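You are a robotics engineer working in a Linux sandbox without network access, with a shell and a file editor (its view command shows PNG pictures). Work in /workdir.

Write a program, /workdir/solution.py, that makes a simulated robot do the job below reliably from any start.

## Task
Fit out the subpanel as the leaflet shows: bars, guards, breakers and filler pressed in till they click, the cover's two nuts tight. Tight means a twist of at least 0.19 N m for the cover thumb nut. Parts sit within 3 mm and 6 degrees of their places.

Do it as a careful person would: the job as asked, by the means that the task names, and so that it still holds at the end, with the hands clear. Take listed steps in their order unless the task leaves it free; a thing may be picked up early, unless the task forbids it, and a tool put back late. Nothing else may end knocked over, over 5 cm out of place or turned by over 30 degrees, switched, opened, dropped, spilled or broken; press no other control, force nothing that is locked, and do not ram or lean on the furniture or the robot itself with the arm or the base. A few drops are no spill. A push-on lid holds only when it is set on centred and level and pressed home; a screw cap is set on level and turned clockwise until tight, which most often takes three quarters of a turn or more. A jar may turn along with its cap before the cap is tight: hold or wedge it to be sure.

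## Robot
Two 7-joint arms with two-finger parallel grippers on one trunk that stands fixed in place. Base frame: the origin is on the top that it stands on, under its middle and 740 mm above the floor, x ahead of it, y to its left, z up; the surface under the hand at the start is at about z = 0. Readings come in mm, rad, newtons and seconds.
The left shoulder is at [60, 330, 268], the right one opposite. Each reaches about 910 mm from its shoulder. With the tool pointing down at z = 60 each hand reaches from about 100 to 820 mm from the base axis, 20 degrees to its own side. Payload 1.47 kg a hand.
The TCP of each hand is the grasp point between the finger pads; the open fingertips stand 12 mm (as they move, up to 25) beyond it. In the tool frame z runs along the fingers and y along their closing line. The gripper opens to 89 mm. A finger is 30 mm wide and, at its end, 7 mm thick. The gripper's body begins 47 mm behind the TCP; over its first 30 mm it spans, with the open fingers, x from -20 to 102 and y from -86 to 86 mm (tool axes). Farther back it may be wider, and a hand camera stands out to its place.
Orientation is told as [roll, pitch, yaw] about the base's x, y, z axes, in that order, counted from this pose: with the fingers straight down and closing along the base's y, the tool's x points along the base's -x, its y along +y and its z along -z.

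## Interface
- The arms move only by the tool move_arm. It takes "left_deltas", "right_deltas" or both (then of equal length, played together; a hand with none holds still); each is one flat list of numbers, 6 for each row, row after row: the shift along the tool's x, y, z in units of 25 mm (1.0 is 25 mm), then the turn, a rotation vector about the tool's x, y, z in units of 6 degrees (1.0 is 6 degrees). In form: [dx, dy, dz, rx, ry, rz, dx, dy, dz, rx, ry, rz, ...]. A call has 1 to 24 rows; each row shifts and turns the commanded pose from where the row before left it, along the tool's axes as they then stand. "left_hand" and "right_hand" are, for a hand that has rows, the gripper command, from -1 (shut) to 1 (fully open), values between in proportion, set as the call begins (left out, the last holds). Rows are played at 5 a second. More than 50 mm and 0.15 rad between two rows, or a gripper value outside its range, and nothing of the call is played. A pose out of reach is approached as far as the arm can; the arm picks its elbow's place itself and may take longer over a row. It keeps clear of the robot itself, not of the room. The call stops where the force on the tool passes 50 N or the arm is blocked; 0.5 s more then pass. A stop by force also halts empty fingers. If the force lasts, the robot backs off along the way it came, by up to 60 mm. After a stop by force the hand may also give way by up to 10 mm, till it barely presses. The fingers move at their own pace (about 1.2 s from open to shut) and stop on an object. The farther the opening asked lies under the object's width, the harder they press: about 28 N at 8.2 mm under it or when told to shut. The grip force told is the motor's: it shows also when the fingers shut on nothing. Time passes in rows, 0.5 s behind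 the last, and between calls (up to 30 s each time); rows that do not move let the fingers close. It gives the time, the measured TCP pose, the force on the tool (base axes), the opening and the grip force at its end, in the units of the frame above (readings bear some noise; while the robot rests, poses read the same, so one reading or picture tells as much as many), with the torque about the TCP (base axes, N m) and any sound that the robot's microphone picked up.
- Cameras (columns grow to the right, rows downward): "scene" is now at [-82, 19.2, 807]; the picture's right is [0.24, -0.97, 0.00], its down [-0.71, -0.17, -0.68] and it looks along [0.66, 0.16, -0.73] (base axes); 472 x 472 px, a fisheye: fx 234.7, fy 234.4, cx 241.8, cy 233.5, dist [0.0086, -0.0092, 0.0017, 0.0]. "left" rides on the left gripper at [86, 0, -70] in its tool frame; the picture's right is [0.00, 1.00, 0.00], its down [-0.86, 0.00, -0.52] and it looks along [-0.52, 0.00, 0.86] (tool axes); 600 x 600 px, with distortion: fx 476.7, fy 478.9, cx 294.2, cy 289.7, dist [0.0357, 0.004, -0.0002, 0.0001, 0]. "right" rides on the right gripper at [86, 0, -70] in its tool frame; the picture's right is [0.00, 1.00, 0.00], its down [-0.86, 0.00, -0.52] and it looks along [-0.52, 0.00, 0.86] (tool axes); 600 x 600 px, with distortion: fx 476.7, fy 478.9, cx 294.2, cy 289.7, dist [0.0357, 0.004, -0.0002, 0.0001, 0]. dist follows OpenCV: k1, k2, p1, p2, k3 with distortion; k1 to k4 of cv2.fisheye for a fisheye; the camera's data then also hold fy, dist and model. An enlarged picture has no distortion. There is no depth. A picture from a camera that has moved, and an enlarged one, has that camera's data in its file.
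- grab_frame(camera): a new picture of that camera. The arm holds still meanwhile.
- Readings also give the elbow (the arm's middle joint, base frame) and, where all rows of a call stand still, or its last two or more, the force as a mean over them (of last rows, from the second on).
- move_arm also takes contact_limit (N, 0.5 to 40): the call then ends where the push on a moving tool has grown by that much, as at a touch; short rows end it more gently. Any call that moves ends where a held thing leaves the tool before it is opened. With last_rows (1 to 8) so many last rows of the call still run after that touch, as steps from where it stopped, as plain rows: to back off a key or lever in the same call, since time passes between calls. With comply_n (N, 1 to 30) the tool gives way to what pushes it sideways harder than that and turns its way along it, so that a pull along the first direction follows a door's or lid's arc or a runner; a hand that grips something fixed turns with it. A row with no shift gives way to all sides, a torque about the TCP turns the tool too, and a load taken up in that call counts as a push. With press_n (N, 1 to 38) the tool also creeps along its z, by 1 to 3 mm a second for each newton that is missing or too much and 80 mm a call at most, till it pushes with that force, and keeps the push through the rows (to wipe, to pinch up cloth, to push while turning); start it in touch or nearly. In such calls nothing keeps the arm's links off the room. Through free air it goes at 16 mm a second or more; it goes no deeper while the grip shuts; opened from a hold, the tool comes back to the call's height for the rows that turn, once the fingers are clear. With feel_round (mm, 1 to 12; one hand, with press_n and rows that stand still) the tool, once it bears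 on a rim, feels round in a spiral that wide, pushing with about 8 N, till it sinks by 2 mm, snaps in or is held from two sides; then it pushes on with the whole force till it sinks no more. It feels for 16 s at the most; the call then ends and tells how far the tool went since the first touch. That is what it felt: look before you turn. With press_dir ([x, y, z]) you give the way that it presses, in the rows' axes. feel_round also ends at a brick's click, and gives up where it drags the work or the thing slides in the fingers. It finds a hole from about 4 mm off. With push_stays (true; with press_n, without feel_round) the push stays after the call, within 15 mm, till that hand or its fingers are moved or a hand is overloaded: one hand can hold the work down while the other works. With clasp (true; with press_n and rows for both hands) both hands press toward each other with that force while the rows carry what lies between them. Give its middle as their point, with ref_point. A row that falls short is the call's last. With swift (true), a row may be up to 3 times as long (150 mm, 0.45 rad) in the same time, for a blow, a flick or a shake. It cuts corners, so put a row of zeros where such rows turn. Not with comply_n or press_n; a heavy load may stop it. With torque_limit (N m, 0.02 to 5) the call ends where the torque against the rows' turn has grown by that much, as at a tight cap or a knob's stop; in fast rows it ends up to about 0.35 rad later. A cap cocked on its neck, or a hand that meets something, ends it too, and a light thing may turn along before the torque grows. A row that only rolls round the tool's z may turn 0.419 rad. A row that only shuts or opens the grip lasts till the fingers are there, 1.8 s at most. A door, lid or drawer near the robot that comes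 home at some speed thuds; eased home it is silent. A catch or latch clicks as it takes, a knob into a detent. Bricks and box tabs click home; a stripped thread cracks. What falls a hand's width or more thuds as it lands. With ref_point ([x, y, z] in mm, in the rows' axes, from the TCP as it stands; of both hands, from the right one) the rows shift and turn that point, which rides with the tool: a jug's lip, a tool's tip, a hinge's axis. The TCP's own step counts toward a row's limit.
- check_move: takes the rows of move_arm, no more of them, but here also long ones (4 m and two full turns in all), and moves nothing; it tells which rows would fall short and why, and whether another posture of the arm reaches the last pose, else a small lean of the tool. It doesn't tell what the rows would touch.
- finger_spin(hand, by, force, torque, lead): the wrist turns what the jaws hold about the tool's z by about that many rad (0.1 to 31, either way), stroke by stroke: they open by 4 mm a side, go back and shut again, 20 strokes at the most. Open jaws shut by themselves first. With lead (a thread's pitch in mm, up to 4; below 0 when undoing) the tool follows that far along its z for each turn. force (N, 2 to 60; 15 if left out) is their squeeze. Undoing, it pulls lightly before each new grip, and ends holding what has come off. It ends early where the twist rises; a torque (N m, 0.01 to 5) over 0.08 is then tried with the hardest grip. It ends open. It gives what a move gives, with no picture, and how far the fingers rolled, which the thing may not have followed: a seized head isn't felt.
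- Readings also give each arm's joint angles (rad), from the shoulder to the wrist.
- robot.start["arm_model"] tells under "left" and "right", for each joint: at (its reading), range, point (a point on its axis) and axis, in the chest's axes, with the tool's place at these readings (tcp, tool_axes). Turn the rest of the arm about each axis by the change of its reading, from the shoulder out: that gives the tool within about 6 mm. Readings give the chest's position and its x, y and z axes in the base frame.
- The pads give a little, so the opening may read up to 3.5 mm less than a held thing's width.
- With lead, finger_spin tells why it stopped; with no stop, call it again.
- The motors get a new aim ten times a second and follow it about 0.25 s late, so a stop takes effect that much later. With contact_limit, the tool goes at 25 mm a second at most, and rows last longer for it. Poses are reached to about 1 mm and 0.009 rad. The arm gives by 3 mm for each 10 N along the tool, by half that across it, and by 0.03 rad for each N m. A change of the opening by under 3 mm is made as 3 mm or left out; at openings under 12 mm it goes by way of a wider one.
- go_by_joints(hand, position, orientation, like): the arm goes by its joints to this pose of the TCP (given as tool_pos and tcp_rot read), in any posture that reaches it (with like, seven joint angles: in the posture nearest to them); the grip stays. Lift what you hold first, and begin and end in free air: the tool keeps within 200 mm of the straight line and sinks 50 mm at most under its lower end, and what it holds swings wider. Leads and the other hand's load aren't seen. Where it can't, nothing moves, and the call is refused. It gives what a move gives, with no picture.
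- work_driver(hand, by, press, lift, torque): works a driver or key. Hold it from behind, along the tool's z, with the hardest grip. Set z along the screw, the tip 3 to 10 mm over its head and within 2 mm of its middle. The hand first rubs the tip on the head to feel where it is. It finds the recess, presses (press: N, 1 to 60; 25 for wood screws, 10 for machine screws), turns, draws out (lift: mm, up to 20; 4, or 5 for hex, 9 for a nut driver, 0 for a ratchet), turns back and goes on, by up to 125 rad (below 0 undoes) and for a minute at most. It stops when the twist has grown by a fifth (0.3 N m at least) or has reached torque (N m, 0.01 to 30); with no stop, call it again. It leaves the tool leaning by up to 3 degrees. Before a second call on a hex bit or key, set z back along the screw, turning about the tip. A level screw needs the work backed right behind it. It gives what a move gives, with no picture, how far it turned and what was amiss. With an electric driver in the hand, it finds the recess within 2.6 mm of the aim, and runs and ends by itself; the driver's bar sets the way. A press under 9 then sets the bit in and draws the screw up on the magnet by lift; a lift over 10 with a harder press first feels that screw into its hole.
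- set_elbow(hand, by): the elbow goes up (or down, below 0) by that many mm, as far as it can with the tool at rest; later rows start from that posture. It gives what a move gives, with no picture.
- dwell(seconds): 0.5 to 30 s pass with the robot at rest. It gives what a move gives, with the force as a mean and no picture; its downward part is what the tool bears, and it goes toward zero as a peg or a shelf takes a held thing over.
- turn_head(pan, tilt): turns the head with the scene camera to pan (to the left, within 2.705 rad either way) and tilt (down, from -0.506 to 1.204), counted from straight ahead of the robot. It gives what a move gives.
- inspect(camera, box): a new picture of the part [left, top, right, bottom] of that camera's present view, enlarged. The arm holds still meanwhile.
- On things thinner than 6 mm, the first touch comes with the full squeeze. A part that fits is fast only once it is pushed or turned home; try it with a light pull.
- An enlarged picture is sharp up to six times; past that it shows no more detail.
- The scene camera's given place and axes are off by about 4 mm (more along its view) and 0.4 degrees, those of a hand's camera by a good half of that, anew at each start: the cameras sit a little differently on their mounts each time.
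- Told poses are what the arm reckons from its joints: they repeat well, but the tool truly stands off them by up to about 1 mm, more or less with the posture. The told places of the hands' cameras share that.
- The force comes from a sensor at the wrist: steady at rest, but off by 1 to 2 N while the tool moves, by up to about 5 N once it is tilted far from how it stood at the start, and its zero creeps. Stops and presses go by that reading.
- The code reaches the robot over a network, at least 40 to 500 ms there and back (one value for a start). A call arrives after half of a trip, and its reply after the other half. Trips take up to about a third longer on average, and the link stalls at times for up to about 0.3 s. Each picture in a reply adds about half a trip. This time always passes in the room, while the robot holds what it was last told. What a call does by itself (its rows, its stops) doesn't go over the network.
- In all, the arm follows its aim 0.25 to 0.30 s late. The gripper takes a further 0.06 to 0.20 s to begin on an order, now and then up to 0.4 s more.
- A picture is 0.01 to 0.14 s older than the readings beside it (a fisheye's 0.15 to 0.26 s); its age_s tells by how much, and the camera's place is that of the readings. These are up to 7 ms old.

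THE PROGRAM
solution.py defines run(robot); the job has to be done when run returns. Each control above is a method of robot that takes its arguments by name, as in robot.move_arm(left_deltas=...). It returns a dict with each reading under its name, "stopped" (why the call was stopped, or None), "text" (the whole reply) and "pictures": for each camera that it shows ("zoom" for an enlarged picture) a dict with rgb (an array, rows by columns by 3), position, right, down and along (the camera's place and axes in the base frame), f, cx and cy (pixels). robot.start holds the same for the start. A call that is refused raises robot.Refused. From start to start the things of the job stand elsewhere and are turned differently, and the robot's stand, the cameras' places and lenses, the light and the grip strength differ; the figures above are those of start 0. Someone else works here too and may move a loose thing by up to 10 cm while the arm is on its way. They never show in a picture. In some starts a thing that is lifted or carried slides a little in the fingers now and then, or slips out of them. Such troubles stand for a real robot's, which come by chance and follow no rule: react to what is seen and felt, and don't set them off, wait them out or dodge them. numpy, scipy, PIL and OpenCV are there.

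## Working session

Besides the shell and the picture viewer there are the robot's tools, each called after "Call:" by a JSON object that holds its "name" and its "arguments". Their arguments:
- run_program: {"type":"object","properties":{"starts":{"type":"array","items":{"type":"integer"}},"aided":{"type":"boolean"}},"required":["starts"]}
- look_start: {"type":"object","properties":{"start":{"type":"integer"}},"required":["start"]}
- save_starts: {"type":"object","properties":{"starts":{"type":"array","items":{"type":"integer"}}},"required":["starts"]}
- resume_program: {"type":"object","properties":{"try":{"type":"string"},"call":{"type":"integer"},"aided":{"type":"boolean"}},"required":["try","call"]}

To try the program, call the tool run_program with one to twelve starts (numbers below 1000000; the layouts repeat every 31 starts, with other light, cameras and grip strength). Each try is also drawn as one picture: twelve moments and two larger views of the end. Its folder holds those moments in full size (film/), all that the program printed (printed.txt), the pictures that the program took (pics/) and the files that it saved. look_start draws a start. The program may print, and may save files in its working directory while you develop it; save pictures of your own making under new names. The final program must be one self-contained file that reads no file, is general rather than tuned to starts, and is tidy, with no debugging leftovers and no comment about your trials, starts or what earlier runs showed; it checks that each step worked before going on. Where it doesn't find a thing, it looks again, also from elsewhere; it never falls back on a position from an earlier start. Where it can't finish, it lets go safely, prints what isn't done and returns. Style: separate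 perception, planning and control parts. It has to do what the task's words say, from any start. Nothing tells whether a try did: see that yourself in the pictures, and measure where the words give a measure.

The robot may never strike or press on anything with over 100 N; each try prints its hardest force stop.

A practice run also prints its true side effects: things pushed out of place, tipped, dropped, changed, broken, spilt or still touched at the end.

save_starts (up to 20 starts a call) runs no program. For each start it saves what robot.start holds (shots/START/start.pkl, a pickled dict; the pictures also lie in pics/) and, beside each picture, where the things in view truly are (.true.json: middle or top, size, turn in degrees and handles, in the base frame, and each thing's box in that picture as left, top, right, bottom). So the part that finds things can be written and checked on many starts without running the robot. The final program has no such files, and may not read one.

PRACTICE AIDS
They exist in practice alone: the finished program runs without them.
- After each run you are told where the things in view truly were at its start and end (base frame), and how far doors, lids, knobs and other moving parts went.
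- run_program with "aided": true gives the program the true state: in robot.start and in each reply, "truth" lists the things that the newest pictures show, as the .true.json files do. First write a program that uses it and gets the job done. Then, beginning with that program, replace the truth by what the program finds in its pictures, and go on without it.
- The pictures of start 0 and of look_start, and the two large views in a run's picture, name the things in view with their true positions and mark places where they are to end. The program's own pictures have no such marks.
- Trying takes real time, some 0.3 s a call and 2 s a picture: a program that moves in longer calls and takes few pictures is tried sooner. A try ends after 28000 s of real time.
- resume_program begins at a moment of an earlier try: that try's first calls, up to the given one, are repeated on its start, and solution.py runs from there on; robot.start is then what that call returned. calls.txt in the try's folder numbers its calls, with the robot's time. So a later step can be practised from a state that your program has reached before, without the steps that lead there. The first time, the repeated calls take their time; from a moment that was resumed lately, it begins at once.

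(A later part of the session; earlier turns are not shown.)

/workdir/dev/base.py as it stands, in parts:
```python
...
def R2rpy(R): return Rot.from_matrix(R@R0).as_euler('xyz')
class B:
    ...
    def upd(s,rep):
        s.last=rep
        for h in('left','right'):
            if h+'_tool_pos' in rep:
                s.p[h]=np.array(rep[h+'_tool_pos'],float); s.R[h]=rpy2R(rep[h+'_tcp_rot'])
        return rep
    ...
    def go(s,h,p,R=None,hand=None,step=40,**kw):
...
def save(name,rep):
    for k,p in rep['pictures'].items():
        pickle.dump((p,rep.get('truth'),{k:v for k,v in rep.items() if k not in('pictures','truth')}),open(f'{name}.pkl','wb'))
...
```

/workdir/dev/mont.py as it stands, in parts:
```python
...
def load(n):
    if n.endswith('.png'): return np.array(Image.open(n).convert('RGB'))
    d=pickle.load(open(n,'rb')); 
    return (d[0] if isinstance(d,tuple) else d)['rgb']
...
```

View /tmp/m0.png

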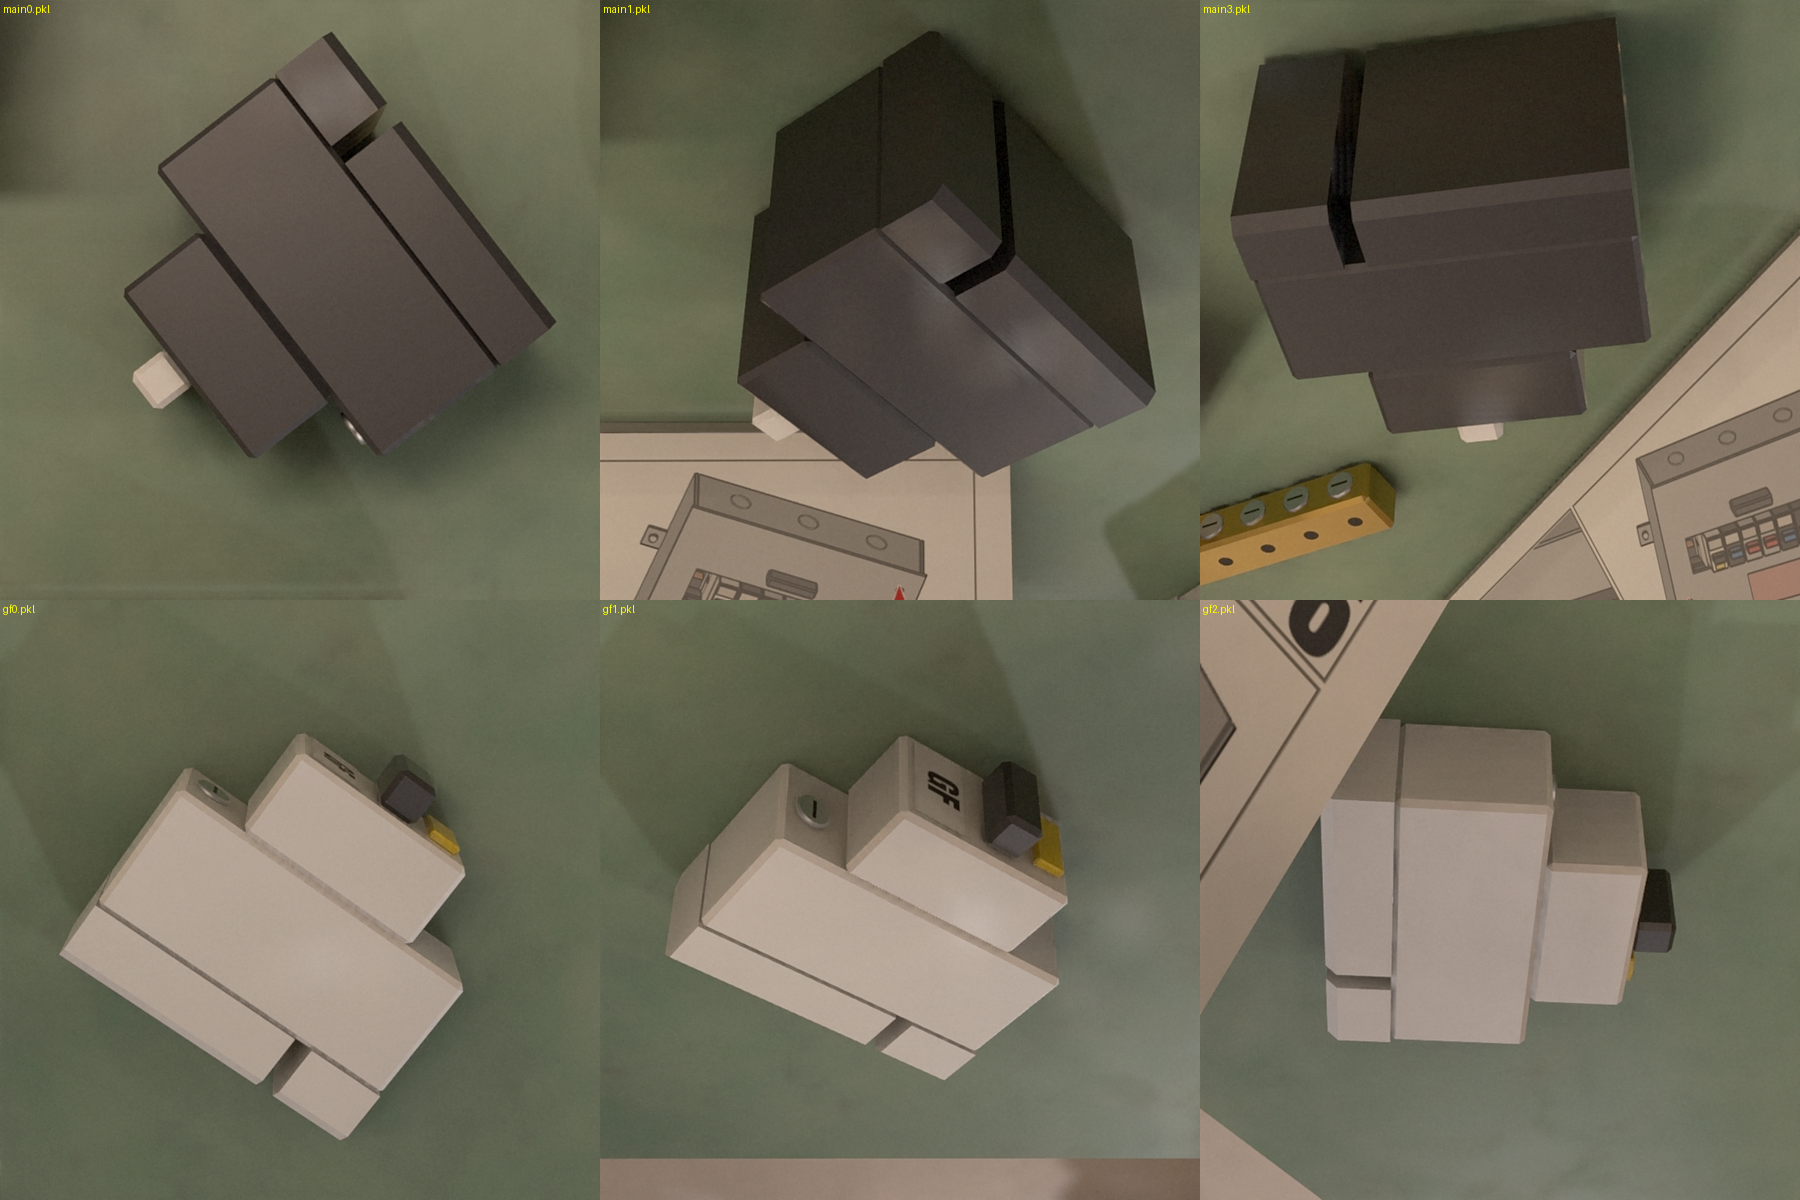

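View /tmp/m1.png

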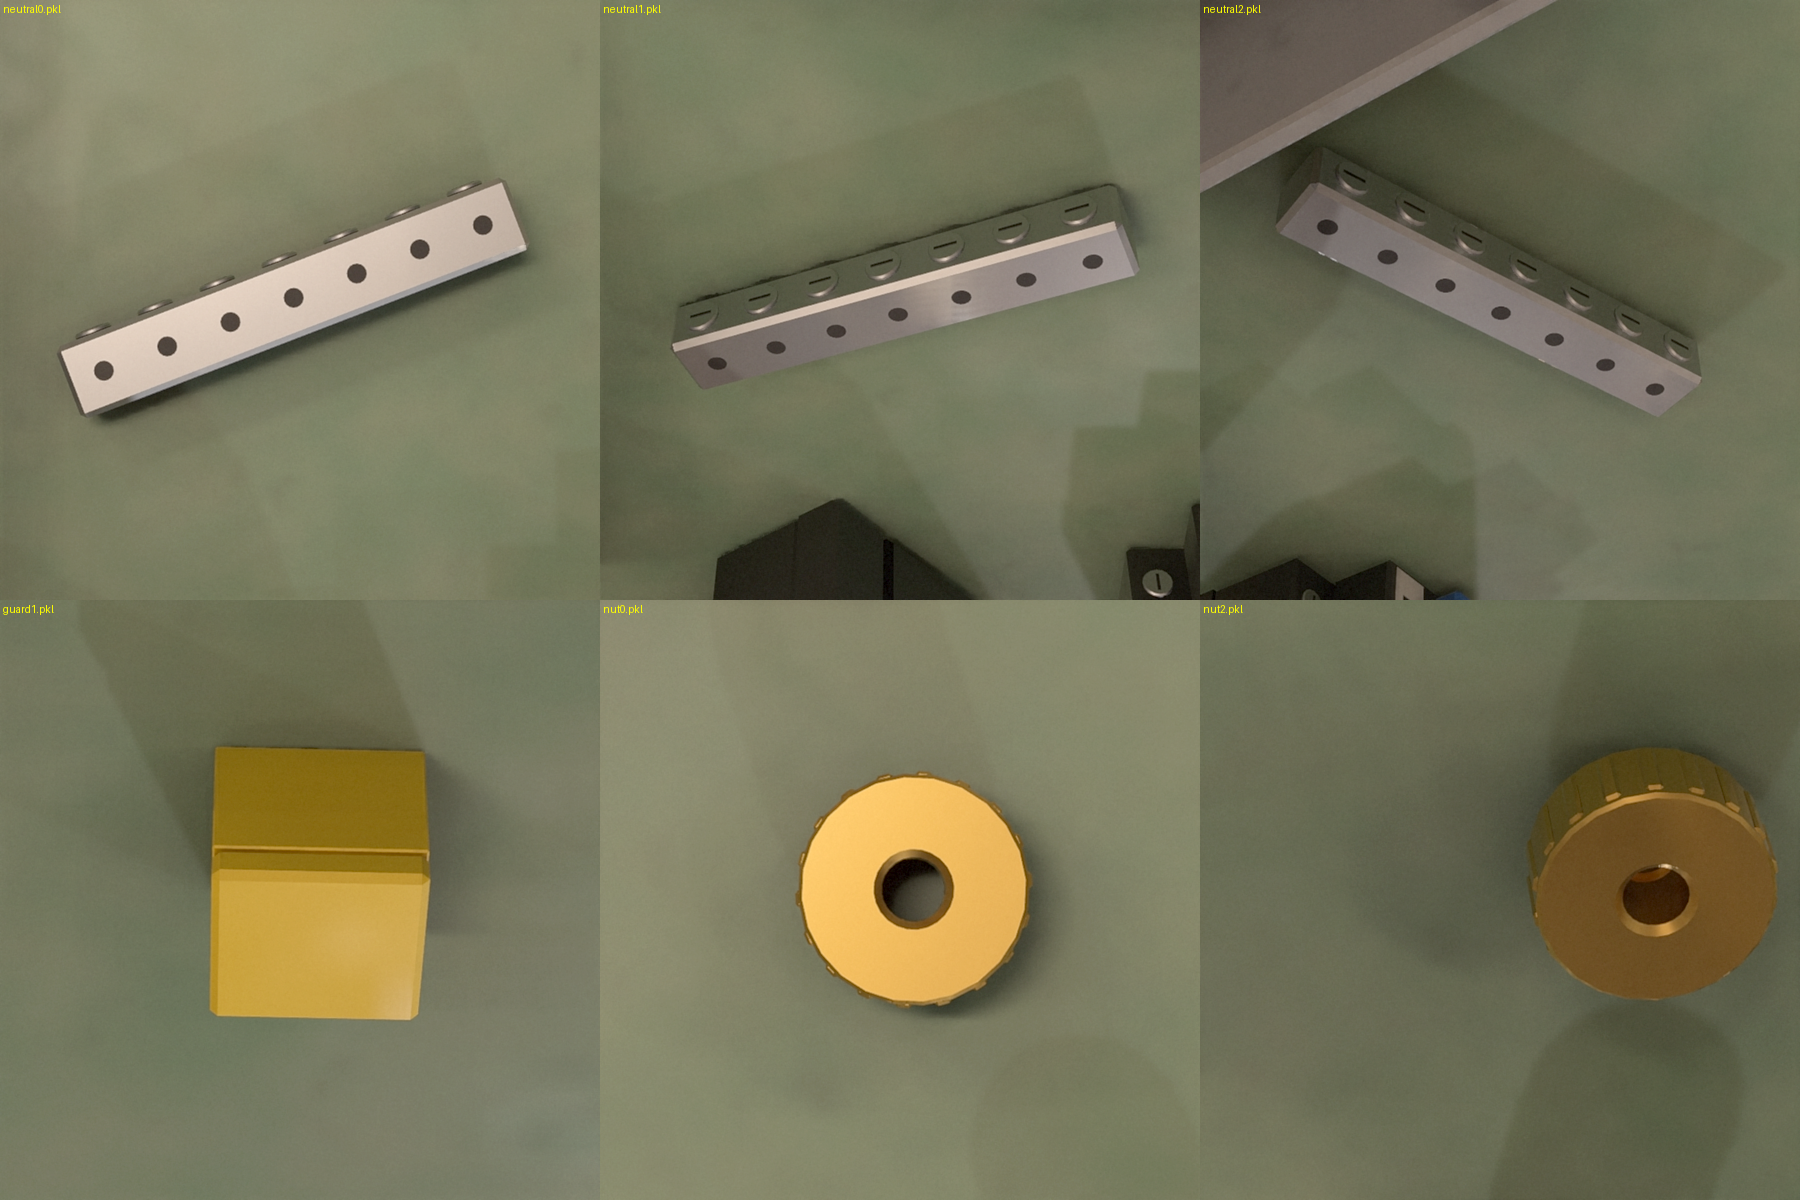

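View /tmp/m2.png

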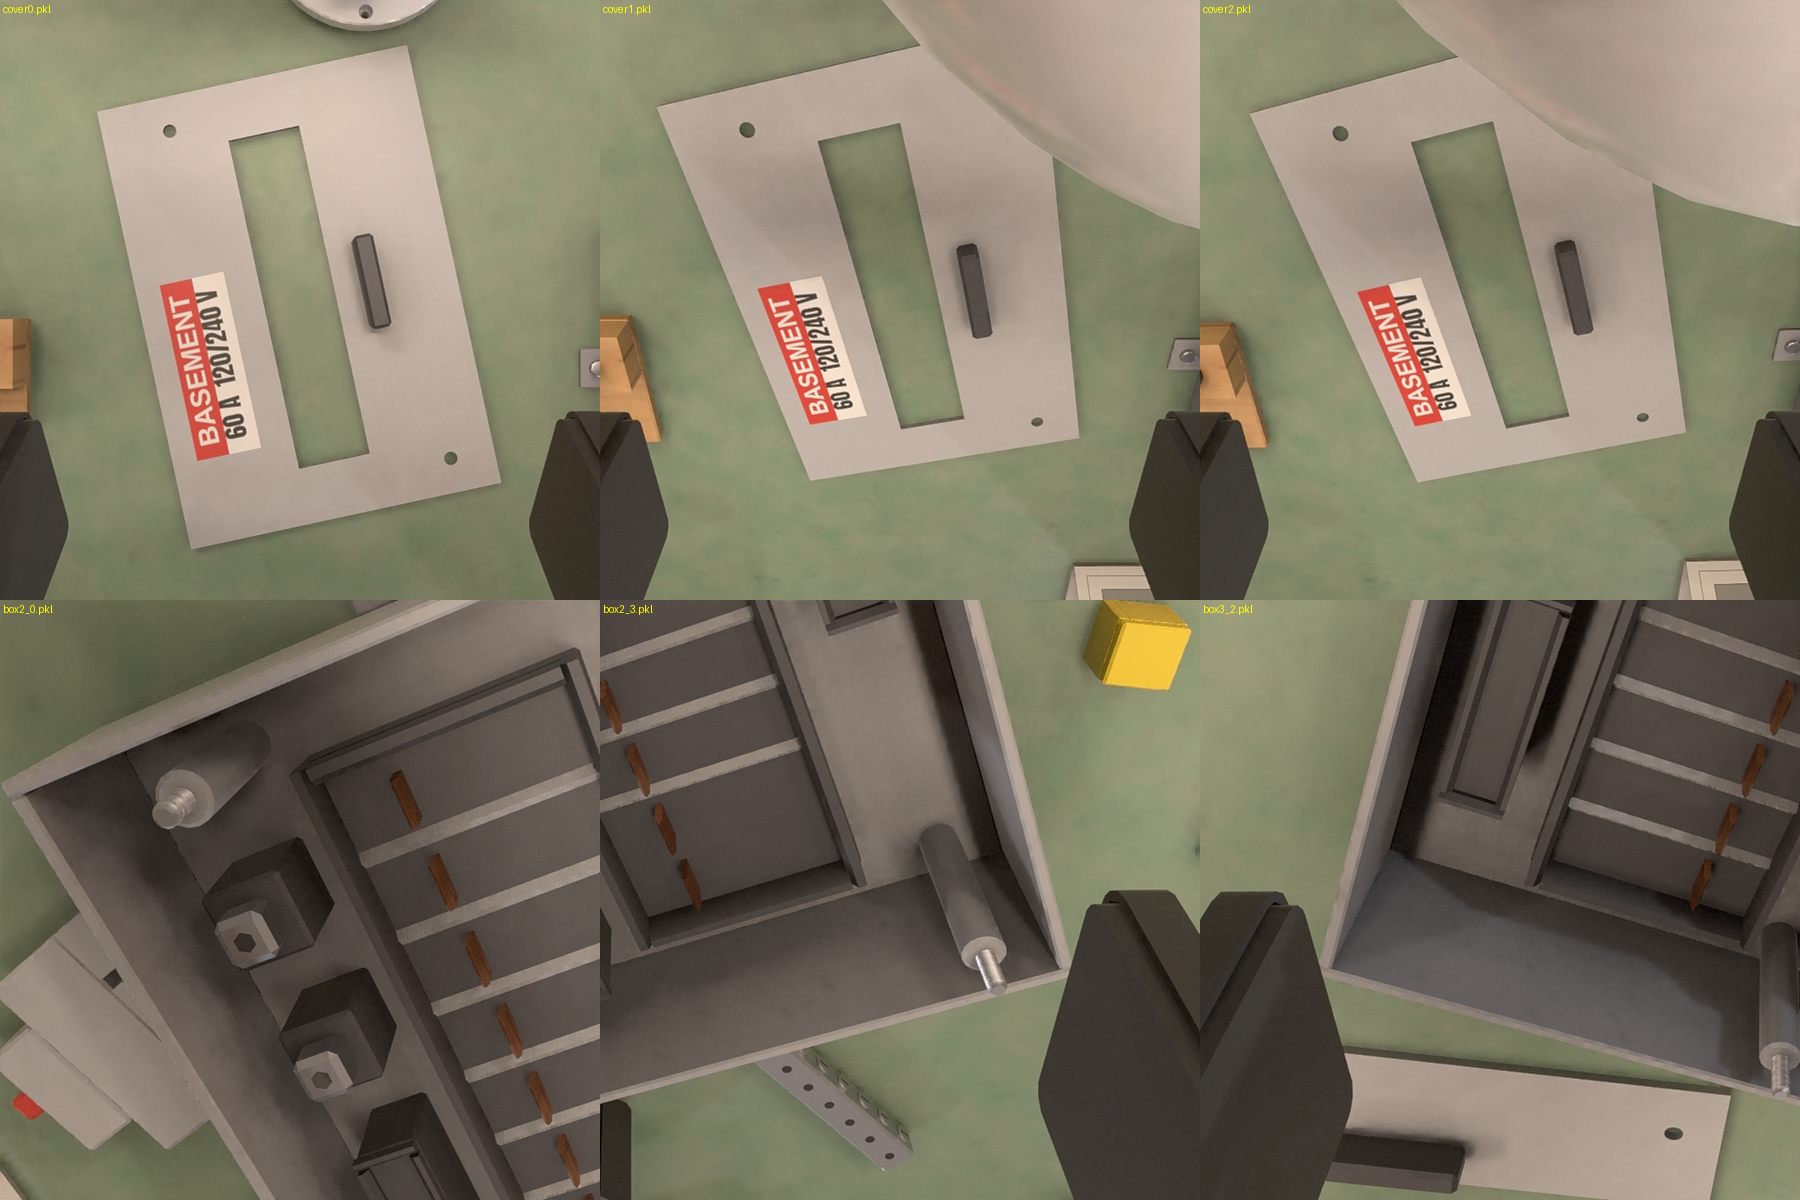

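```bash
cd /workdir; cat > dev/kin.py <<'E'
import numpy as np, math
from scipy.spatial.transform import Rotation as Rot
R0=np.diag([-1.,1.,-1.])
def skew(a): return np.array([[0,-a[2],a[1]],[a[2],0,-a[0]],[-a[1],a[0],0.]])
class Kin:
    def __init__(s,start,h):
        m=start['arm_model'][h]
        s.at=np.array(m['at']); s.lo,s.hi=np.array(m['range']).T
        c=np.array(start['chest position'])
        s.pt=np.array(m['point'])+c; s.ax=np.array(m['axis']); s.ax/=np.linalg.norm(s.ax,axis=1)[:,None]
        s.tcp=np.array(m['tcp'])+c; s.R=Rot.from_matrix(np.array(m['tool_axes']).T).as_matrix()
        s.K=np.array([skew(a) for a in s.ax]); s.K2=s.K@s.K
    def fk(s,q):
        q=np.atleast_2d(q); n=len(q); d=q-s.at
        R=np.tile(np.eye(3),(n,1,1)); t=np.zeros((n,3)); P=[];A=[]
        for j in range(7):
            P.append(R@s.pt[j]+t); A.append(R@s.ax[j])
            Rj=np.eye(3)+np.sin(d[:,j,None,None])*s.K[j]+(1-np.cos(d[:,j,None,None]))*s.K2[j]
            R=R@Rj; t=P[-1]-R@s.pt[j]
        return R@s.tcp+t,R@s.R,np.stack(P,1),np.stack(A,1)
E
python3 - <<'E'
import sys; sys.path.insert(0,'dev')
from kin import *
import pickle
np.set_printoptions(precision=3,suppress=True)
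st=pickle.load(open('shots/0/start.pkl','rb'))
for h in('left','right'):
    k=Kin(st,h)
    p,R,P,A=k.fk(np.zeros(7)); print(h,p,R,P,A,sep='\n')
import json
d=[]
for s in range(31):
    t=json.load(open(f'shots/{s}/pics/000_scene.true.json'))['things']
    for o in t:
        if 'pipe' in o['name'] or 'leaflet' in o['name']: continue
        c=np.array(o['centre'])
        d.append((np.hypot(c[0]-60,c[1]-330),np.hypot(c[0]-60,c[1]+330),s,o['name'],o['centre']))
d.sort()
for x in d[:25]+d[-25:]: print('%.0f %.0f'%x[:2],x[2:])
E
```

```text
left
[[ -40.982  330.108 1150.392]]
[[[-1. -0. -0.]
  [ 0. -1.  0.]
  [-0.  0.  1.]]]
[[[  60.     330.1    268.   ]
  [  60.     330.1    268.   ]
  [  60.037  330.072  561.033]
  [ 112.468  330.054  561.021]
  [  34.925  330.063  903.596]
  [  34.925  330.063  903.596]
  [ -41.013  330.092 1000.592]]]
[[[ 0.  0. -1.]
  [ 0.  1.  0.]
  [-0. -0. -1.]
  [ 0.  1.  0.]
  [ 0.  0. -1.]
  [ 0.  1. -0.]
  [ 0. -0. -1.]]]
right
[[ -41.178 -330.01  1150.188]]
[[[-1.  0. -0.]
  [-0. -1. -0.]
  [-0. -0.  1.]]]
[[[  60.    -329.9    268.   ]
  [  60.    -329.9    268.   ]
  [  59.954 -329.852  560.995]
  [ 112.501 -329.924  561.025]
  [  34.965 -329.899  903.429]
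  [  34.965 -329.899  903.429]
  [ -41.106 -329.962 1000.388]]]
[[[ 0.  0.  1.]
  [-0.  1.  0.]
  [-0. -0.  1.]
  [-0.  1. -0.]
  [-0.  0.  1.]
  [-0.  1.  0.]
  [-0. -0.  1.]]]
89 681 (5, 'ground bar', [148.0, 345.0, 7.0])
105 683 (10, 'ground bar', [164.0, 345.0, 7.0])
110 567 (24, 'filler plate', [114.0, 234.0, 9.0])
114 546 (29, 'filler plate', [60.0, 216.0, 9.0])
119 623 (8, 'neutral bar', [169.0, 283.0, 7.0])
121 780 (4, 'neutral bar', [46.0, 450.0, 7.0])
121 632 (13, 'neutral bar', [175.0, 291.0, 7.0])
123 563 (27, 'ground fault breaker', [130.0, 229.0, 12.0])
124 779 (5, 'red-handled breaker', [97.0, 448.0, 12.0])
128 678 (20, 'ground bar', [188.0, 336.0, 7.0])
130 776 (15, 'ground bar', [122.0, 444.0, 7.0])
132 530 (3, 'blue-handled breaker', [39.0, 200.0, 12.0])
136 589 (22, 'lug guard', [169.0, 249.0, 10.0])
136 541 (19, 'ground fault breaker', [121.0, 208.0, 12.0])
136 524 (17, 'ground fault breaker', [49.0, 194.0, 12.0])
140 611 (18, 'main breaker', [185.0, 268.0, 25.0])
141 694 (5, 'lug guard', [200.0, 350.0, 10.0])
143 531 (7, 'red-handled breaker', [115.0, 198.0, 12.0])
145 802 (23, 'red-handled breaker', [87.0, 472.0, 12.0])
148 512 (28, 'neutral bar', [51.0, 182.0, 7.0])
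149 546 (16, 'ground bar', [147.0, 209.0, 7.0])
154 647 (19, 'lug guard', [211.0, 299.0, 10.0])
154 814 (14, 'cover thumb nut', [68.0, 484.0, 7.0])
157 814 (10, 'red-handled breaker', [95.0, 483.0, 12.0])
157 558 (30, 'red-handled breaker', [169.0, 217.0, 12.0])
643 291 (13, 'subpanel cover', [340.0, -249.0, 11.0])
644 229 (16, 'subpanel cover', [282.0, -274.0, 11.0])
644 242 (30, 'subpanel cover', [294.0, -270.0, 11.0])
646 1229 (23, 'red-handled breaker', [470.0, 829.0, 12.0])
651 284 (24, 'subpanel cover', [335.0, -260.0, 11.0])
660 1260 (0, 'red-handled breaker', [435.0, 873.0, 12.0])
660 1192 (9, 'ground fault breaker', [573.0, 746.0, 12.0])
669 1199 (0, 'main breaker', [581.0, 750.0, 25.0])
683 1207 (25, 'ground bar', [599.0, 750.0, 7.0])
685 1260 (10, 'lug guard', [510.0, 847.0, 10.0])
687 269 (2, 'subpanel cover', [328.0, -303.0, 11.0])
706 1262 (6, 'ground fault breaker', [561.0, 828.0, 12.0])
707 420 (17, 'cover thumb nut', [471.0, -245.0, 7.0])
711 424 (29, 'red-handled breaker', [476.0, -247.0, 12.0])
711 1300 (15, 'red-handled breaker', [491.0, 896.0, 12.0])
720 274 (7, 'subpanel cover', [334.0, -336.0, 11.0])
736 230 (3, 'subpanel cover', [287.0, -370.0, 11.0])
739 1320 (0, 'neutral bar', [523.0, 906.0, 7.0])
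760 246 (18, 'subpanel cover', [298.0, -392.0, 11.0])
778 234 (21, 'subpanel cover', [277.0, -417.0, 11.0])
801 272 (22, 'subpanel cover', [313.0, -430.0, 11.0])
815 283 (28, 'subpanel cover', [319.0, -443.0, 11.0])
838 275 (19, 'subpanel cover', [294.0, -475.0, 11.0])
842 289 (17, 'subpanel cover', [311.0, -474.0, 11.0])
872 349 (29, 'subpanel cover', [374.0, -483.0, 11.0])
```

```bash
cd /workdir; cat >> dev/kin.py <<'E'
    def ik(s,p,R,q0,iters=60,rest=None):
        p=np.atleast_2d(p); R=np.asarray(R).reshape(-1,3,3); q=np.array(np.broadcast_to(q0,(len(p),7)),float)
        for it in range(iters):
            t,Rt,P,A=s.fk(q)
            e=np.concatenate([(p-t)/300,Rot.from_matrix(R@Rt.transpose(0,2,1)).as_rotvec()],1)
            J=np.concatenate([np.cross(A,t[:,None]-P)/300,A],2).transpose(0,2,1)
            Jp=J.transpose(0,2,1)@np.linalg.inv(J@J.transpose(0,2,1)+1e-3*np.eye(6))
            g=np.zeros_like(q); 
            if it<iters-10: g[:,2]=-0.5*q[:,2]
            dq=(Jp@e[...,None])[...,0]+g-(Jp@(J@g[...,None]))[...,0]
            dq*=np.minimum(1,0.35/np.maximum(1e-9,np.abs(dq).max(1)))[:,None]
            q=np.clip(q+dq,s.lo+0.02,s.hi-0.02)
        t,Rt,P,A=s.fk(q)
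        return q,np.linalg.norm(p-t,axis=1)+300*Rot.from_matrix(R@Rt.transpose(0,2,1)).magnitude()
    def seed(s,p,R):
        sg=s.ax[0,2]; d=p-s.pt[0]; az=math.atan2(d[1],d[0])
        yaw=math.atan2(R[1,0]+R[0,1],R[0,0]-R[1,1])
        tw=(yaw-az+np.pi)%(2*np.pi)-np.pi
        return np.array([sg*az,0.2,0,1.9,0,1.05,-sg*tw])
def toolR(yaw,lean=0,leandir=0):
    # yaw: heading of tool x (camera side); lean: fingers tip toward heading leandir
    return Rot.from_rotvec(lean*np.array([math.sin(leandir),-math.cos(leandir),0])).as_matrix()@Rot.from_euler('z',yaw).as_matrix()@np.diag([1.,-1,-1])
E
cat dev/base.py dev/kin.py > solution.py; cat >> solution.py <<'E'
def run(robot):
    np.set_printoptions(precision=3,suppress=True)
    b=B(robot); K={h:Kin(robot.start,h) for h in('left','right')}
    def jump(h,p,R):
        p=np.array(p,float); q,e=K[h].ik(p,R,K[h].seed(p,R))
        try:
            rep=b.upd(robot.go_by_joints(hand=h,position=list(p),orientation=list(R2rpy(R)),like=list(q[0])))
            print('jump',p,q[0],e,np.array(rep[h+'_joint angles']),rep['clock'],rep['stopped'],rep[h+'_tool_pos']); return rep
        except robot.Refused as ex: print('refused',p,q,e,ex)
    rep=jump('right',[100,-700,350],toolR(-1.57)); print(rep['text'])
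    jump('left',[400,330,300],toolR(0))
    def chk(h,p,R):
        rows=b.rows(h,np.array(p,float),R,step=60,ang=0.2)
        rep=robot.check_move(**{h+'_deltas':[float(v) for r in rows for v in r]})
        return rep
    rep=chk('left',[300,330,30],toolR(0)); print(rep)
    rep=chk('left',[150,330,30],toolR(0)); print(rep)
    for r in(90,120,150,180,210,240):
        for lean in(0,20,40,60):
            for yaw in(0,1.57):
                rep=chk('left',[60+r,330,25],toolR(yaw,math.radians(lean),np.pi)); print(r,lean,yaw,rep['text'])
    for r in(700,720,740,760,800):
        for lean in(0,10,20):
            rep=chk('left',[60+r,330,25],toolR(0,math.radians(lean),0)); print(r,lean,yaw,rep['text'])
E
```

```text
(no output)
```

Call:
{"name": "run_program", "arguments": {"starts": [5]}}

```text
start 5: the program ran to its end; ended at 16 s after 67 calls; force stops 0; side effects: none; picture: runs/007_start5/film.png
truly, at the start (base frame, mm): subpanel cover middle [303.0, -96.0, 11.0], turned -177.0 degrees; neutral bar middle [575.0, 579.0, 7.0], turned 170.0 degrees; ground bar middle [148.0, 345.0, 7.0], turned -88.0 degrees; lug guard middle [200.0, 350.0, 10.0], turned -152.0 degrees; lug guard middle [405.0, 627.0, 10.0], turned 125.0 degrees; main breaker middle [158.0, 658.0, 25.0], turned 59.0 degrees; blue-handled breaker middle [459.0, 340.0, 12.0], turned 153.0 degrees; red-handled breaker middle [97.0, 448.0, 12.0], turned -9.0 degrees; red-handled breaker middle [416.0, 488.0, 12.0], turned 15.0 degrees; blue-handled breaker middle [537.0, 689.0, 12.0], turned -94.0 degrees; ground fault breaker middle [277.0, 480.0, 12.0], turned 13.0 degrees; filler plate middle [42.0, 664.0, 9.0], turned 158.0 degrees; cover thumb nut middle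 [501.0, 258.0, 7.0], turned -36.0 degrees; cover thumb nut middle [375.0, 723.0, 7.0], turned 118.0 degrees; blue pex pipe middle [380.0, -260.0, 53.0], turned -90.0 degrees; subpanel leaflet middle [634.0, 280.0, 133.0], turned -90.0 degrees
truly, at the end (base frame, mm): subpanel cover middle [303.0, -96.0, 11.0], turned -177.0 degrees; neutral bar middle [575.0, 579.0, 7.0], turned 170.0 degrees; lug guard middle [405.0, 627.0, 10.0], turned 125.0 degrees; main breaker middle [158.0, 658.0, 25.0], turned 59.0 degrees; blue-handled breaker middle [459.0, 340.0, 12.0], turned 153.0 degrees; red-handled breaker middle [97.0, 448.0, 12.0], turned -9.0 degrees; red-handled breaker middle [416.0, 488.0, 12.0], turned 15.0 degrees; blue-handled breaker middle [537.0, 689.0, 12.0], turned -94.0 degrees; ground fault breaker middle [277.0, 480.0, 12.0], turned 13.0 degrees; filler plate middle [42.0, 664.0, 9.0], turned 158.0 degrees; cover thumb nut middle [375.0, 723.0, 7.0], turned 118.0 degrees; subpanel leaflet middle [634.0, 280.0, 133.0], turned -90.0 degrees; water manifold middle [277.0, -590.0, 42.0], turned -90.0 degrees
nother posture of the arm reaches the last pose)
150 0 1.57 left hand would fall short: row 8 (row 8: joint 2, 4 at its end (1 is at the shoulder); short by 32.0 mm and 0.157 rad; no clear posture reaches the last pose from here; it does with the tool turned by [0.0, 0.262, 0.0] rad about the base axes)
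150 20 0 every row is in reach
150 20 1.57 every row is in reach
150 40 0 every row is in reach
150 40 1.57 every row is in reach
150 60 0 every row is in reach
150 60 1.57 every row is in reach
180 0 0 every row is in reach
180 0 1.57 every row is in reach
180 20 0 every row is in reach
180 20 1.57 every row is in reach
180 40 0 every row is in reach
180 40 1.57 every row is in reach
180 60 0 every row is in reach
180 60 1.57 every row is in reach
210 0 0 every row is in reach
210 0 1.57 every row is in reach
210 20 0 every row is in reach
210 20 1.57 every row is in reach
210 40 0 every row is in reach
210 40 1.57 every row is in reach
210 60 0 every row is in reach
210 60 1.57 every row is in reach
240 0 0 every row is in reach
240 0 1.57 every row is in reach
240 20 0 every row is in reach
240 20 1.57 every row is in reach
240 40 0 every row is in reach
240 40 1.57 every row is in reach
240 60 0 every row is in reach
240 60 1.57 every row is in reach
700 0 1.57 every row is in reach
700 10 1.57 every row is in reach
700 20 1.57 every row is in reach
720 0 1.57 every row is in reach
720 10 1.57 every row is in reach
720 20 1.57 every row is in reach
740 0 1.57 left hand would fall short: row 9 (row 9: the arm is stretched; short by 18.0 mm and 0.0 rad; no clear posture reaches the last pose from here; it does with the tool turned by [0.0, -0.262, 0.0] rad about the base axes)
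740 10 1.57 every row is in reach
740 20 1.57 every row is in reach
760 0 1.57 left hand would fall short: row 9 (row 9: the arm is stretched; short by 43.0 mm and 0.0 rad; no clear posture reaches the last pose from here; it does with the tool turned by [0.0, -0.524, 0.0] rad about the base axes)
760 10 1.57 every row is in reach
760 20 1.57 every row is in reach
800 0 1.57 left hand would fall short: row 8, 9 (row 8: the arm is stretched; short by 30.0 mm and 0.0 rad; no clear posture reaches the last pose from here)
800 10 1.57 left hand would fall short: row 9 (row 9: the arm is stretched; short by 42.0 mm and 0.017 rad; no clear posture reaches the last pose from here; it does with the tool turned by [0.0, -0.524, 0.0] rad about the base axes)
800 20 1.57 every row is in reach
```

```bash
cd /workdir; cat runs/$(ls runs | tail -1)/printed.txt | cut -c1-420
```

```text
jump [ 100. -700.  350.] [-1.463 -0.357 -0.     2.048 -0.     1.451  0.107] [0.] [-1.401 -0.356 -0.049  2.046 -0.019  1.452  0.126] 4.1 None [99.8, -700.2, 350.1]
clock: 4.1
left_tool_pos: [68.7, 730.2, 380.4]
left_tcp_rot: [0.0, 0.0, 0.0]
left_ft_force: [-0.2, 0.1, 0.1]
left_torque: [-0.02, -0.03, 0.0]
left_width: 88.8
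left_grip_force: 0.0
left_joint angles: [-1.511, -0.248, -0.031, 1.862, -0.009, 1.527, 1.6]
left_elbow: [56.8, 309.2, 565.0]
right_tool_pos: [99.8, -700.2, 350.1]
right_tcp_rot: [0.002, -0.002, 1.571]
right_ft_force: [-0.1, 0.0, 0.3]
right_torque: [0.0, -0.02, 0.0]
right_width: 88.8
right_grip_force: 0.0
right_joint angles: [-1.401, -0.356, -0.049, 2.046, -0.019, 1.452, 0.126]
right_elbow: [47.8, -278.0, 561.1]
chest position: [-0.0, -0.2, 268.0]
chest axes: [[1.0, -0.0001, 0.0], [0.0001, 1.0, 0.0], [0.0, 0.0, 1.0]]
head pan, tilt: [0.314, 0.726]
jump [400. 330. 300.] [-0.001 -0.475 -0.     2.284 -0.     1.332 -0.001] [0.] [-0.005 -0.473  0.005  2.285  0.002  1.332  0.   ] 6.9 None [400.0, 329.6, 299.7]
{'stopped': None, 'text': 'every row is in reach', 'every row is in reach': '', 'pictures': {}}
{'stopped': None, 'text': 'left hand would fall short: row 6, 7 (row 6: joint 2, 4 at its end (1 is at the shoulder); short by 31.0 mm and 0.0 rad; no clear posture reaches the last pose from here; it does with the tool turned by [0.0, 0.524, 0.0] rad about the base axes)', 'left hand would fall short': 'row 6, 7 (row 6: joint 2, 4 at its end (1 is at the shoulder); short by 31.0 mm and 0.0 rad; no clear posture reac
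90 0 0 left hand would fall short: row 6, 7 (row 6: joint 2, 4 at its end (1 is at the shoulder); short by 33.0 mm and 0.0 rad; no clear posture reaches the last pose from here; it does with the tool turned by [0.0, 0.524, 0.0] rad about the base axes)
90 0 1.57 left hand would fall short: row 7, 8 (row 7: joint 4 at its end (1 is at the shoulder); short by 45.0 mm and 0.192 rad; no clear posture reaches the last pose from here)
90 20 0 left hand would fall short: row 7 (row 7: the arm would meet the robot's body; short by 12.0 mm and 0.017 rad; no clear posture reaches the last pose from here; it does with the tool turned by [-0.175, 0.192, 0.07] rad about the base axes)
90 20 1.57 left hand would fall short: row 7, 8 (row 7: the arm would meet the robot's body; short by 28.0 mm and 0.122 rad; no clear posture reaches the last pose from here)
90 40 0 every row is in reach
90 40 1.57 left hand would fall short: row 8, 9 (row 8: the arm would meet the robot's body; short by 23.0 mm and 0.105 rad; no clear posture reaches the last pose from here)
90 60 0 every row is in reach
90 60 1.57 left hand would fall short: row 9, 10 (row 9: the arm would meet the robot's body; short by 10.0 mm and 0.052 rad; no clear posture reaches the last pose from here)
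120 0 0 left hand would fall short: row 6 (row 6: joint 2, 4 at its end (1 is at the shoulder); short by 61.0 mm and 0.0 rad; no clear posture reaches the last pose from here; it does with the tool turned by [-0.192, 0.192, 0.0] rad about the base axes)
120 0 1.57 left hand would fall short: row 7, 8 (row 7: joint 2, 4 at its end (1 is at the shoulder); short by 17.0 mm and 0.07 rad; no clear posture reaches the last pose from here)
120 20 0 every row is in reach
120 20 1.57 left hand would fall short: row 8 (row 8: the arm would meet the robot's body; short by 34.0 mm and 0.157 rad; no clear posture reaches the last pose from here)
120 40 0 every row is in reach
120 40 1.57 left hand would fall short: row 9 (row 9: the arm would meet the robot's body; short by 22.0 mm and 0.105 rad; no clear posture reaches the last pose from here; it does with the tool turned by [0.0, 0.524, 0.0] rad about the base axes)
120 60 0 every row is in reach
120 60 1.57 every row is in reach
150 0 0 left hand would fall short: row 6 (row 6: joint 4 at its end (1 is at the shoulder); short by 34.0 mm and 0.0 rad; another posture of the arm reaches the last pose)
150 0 1.57 left hand would fall short: row 8 (row 8: joint 2, 4 at its end (1 is at the shoulder); short by 32.0 mm and 0.157 rad; no clear posture reaches the last pose from here; it does with the tool turned by [0.0, 0.262, 0.0] rad about the base axes)
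150 20 0 every row is in reach
150 20 1.57 every row is in reach
150 40 0 every row is in reach
150 40 1.57 every row is in reach
150 60 0 every row is in reach
150 60 1.57 every row is in reach
180 0 0 every row is in reach
180 0 1.57 every row is in reach
180 20 0 every row is in reach
180 20 1.57 every row is in reach
180 40 0 every row is in reach
180 40 1.57 every row is in reach
180 60 0 every row is in reach
180 60 1.57 every row is in reach
210 0 0 every row is in reach
210 0 1.57 every row is in reach
210 20 0 every row is in reach
210 20 1.57 every row is in reach
210 40 0 every row is in reach
210 40 1.57 every row is in reach
210 60 0 every row is in reach
210 60 1.57 every row is in reach
240 0 0 every row is in reach
240 0 1.57 every row is in reach
240 20 0 every row is in reach
240 20 1.57 every row is in reach
240 40 0 every row is in reach
240 40 1.57 every row is in reach
240 60 0 every row is in reach
240 60 1.57 every row is in reach
700 0 1.57 every row is in reach
700 10 1.57 every row is in reach
700 20 1.57 every row is in reach
720 0 1.57 every row is in reach
720 10 1.57 every row is in reach
720 20 1.57 every row is in reach
740 0 1.57 left hand would fall short: row 9 (row 9: the arm is stretched; short by 18.0 mm and 0.0 rad; no clear posture reaches the last pose from here; it does with the tool turned by [0.0, -0.262, 0.0] rad about the base axes)
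740 10 1.57 every row is in reach
740 20 1.57 every row is in reach
760 0 1.57 left hand would fall short: row 9 (row 9: the arm is stretched; short by 43.0 mm and 0.0 rad; no clear posture reaches the last pose from here; it does with the tool turned by [0.0, -0.524, 0.0] rad about the base axes)
760 10 1.57 every row is in reach
760 20 1.57 every row is in reach
800 0 1.57 left hand would fall short: row 8, 9 (row 8: the arm is stretched; short by 30.0 mm and 0.0 rad; no clear posture reaches the last pose from here)
800 10 1.57 left hand would fall short: row 9 (row 9: the arm is stretched; short by 42.0 mm and 0.017 rad; no clear posture reaches the last pose from here; it does with the tool turned by [0.0, -0.524, 0.0] rad about the base axes)
800 20 1.57 every row is in reach
```

```bash
cd /workdir; df -h . | tail -1; cat dev/base.py dev/kin.py > solution.py; cat >> solution.py <<'E'
import io
from PIL import Image
def pack(p):
    p=dict(p); f=io.BytesIO(); Image.fromarray(p.pop('rgb')).save(f,'PNG'); p['png']=f.getvalue(); return p
def run(robot):
    np.set_printoptions(precision=3,suppress=True)
    b=B(robot); K={h:Kin(robot.start,h) for h in('left','right')}
    out=[]
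    def keep(tag,rep):
        for k,p in rep['pictures'].items():
            out.append(dict(tag=tag,pic=pack(p),truth=rep.get('truth'),q={h:b.last[h+'_joint angles'] for h in K},p=dict(b.p),R=dict(b.R)))
    def jump(h,p,R):
        p=np.array(p,float); q,e=K[h].ik(p,R,K[h].seed(p,R))
        try:
            return b.upd(robot.go_by_joints(hand=h,position=list(p),orientation=list(R2rpy(R)),like=list(q[0])))
        except robot.Refused as ex: print('refused',p,q,e,ex)
    def over(h,az,r,z):
        az=math.radians(az); R=toolR(az,0.5434,az)
        cam=K[h].pt[0]*[1,1,0]+[r*math.cos(az),r*math.sin(az),z]
        jump(h,cam-R@[86,0,-70],R); keep(f'{h}{round(math.degrees(az))}',robot.grab_frame(camera=h))
    b.go('right',b.p['right']*[1,1,0]+[0,0,420]); b.go('left',b.p['left']*[1,1,0]+[0,0,420])
    over('right',35,400,540); over('right',-10,400,540)
    jump('right',[0,-700,400],toolR(-1.73))
    for az in(-75,-25,25,65,105): over('left',az,400,540)
    jump('left',[-250,560,400],toolR(2.5))
    robot.turn_head(pan=0.3,tilt=0.95)
    keep('scene',robot.grab_frame(camera='scene'))
    for bx in([40,110,240,310],[200,110,400,310]): keep('zoom',robot.inspect(camera='scene',box=bx))
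    lf=[o for r in out for o in (r['truth']['things'] if isinstance(r['truth'],dict) else r['truth']) if o['name']=='subpanel leaflet']
    if lf:
        c=np.array(lf[0]['centre']); P=c+[-50,-100,-70]
        robot.turn_head(pan=math.atan2(P[1],P[0]),tilt=0.78)
        keep('leaf',robot.inspect(camera='scene',box=[200,195,280,275]))
    pickle.dump(dict(out=out,start={k:v for k,v in robot.start.items() if k!='pictures'}),open('survey.pkl','wb'))
E
```

```text
/dev/vda        252G  1.6G   80G   2% /
```

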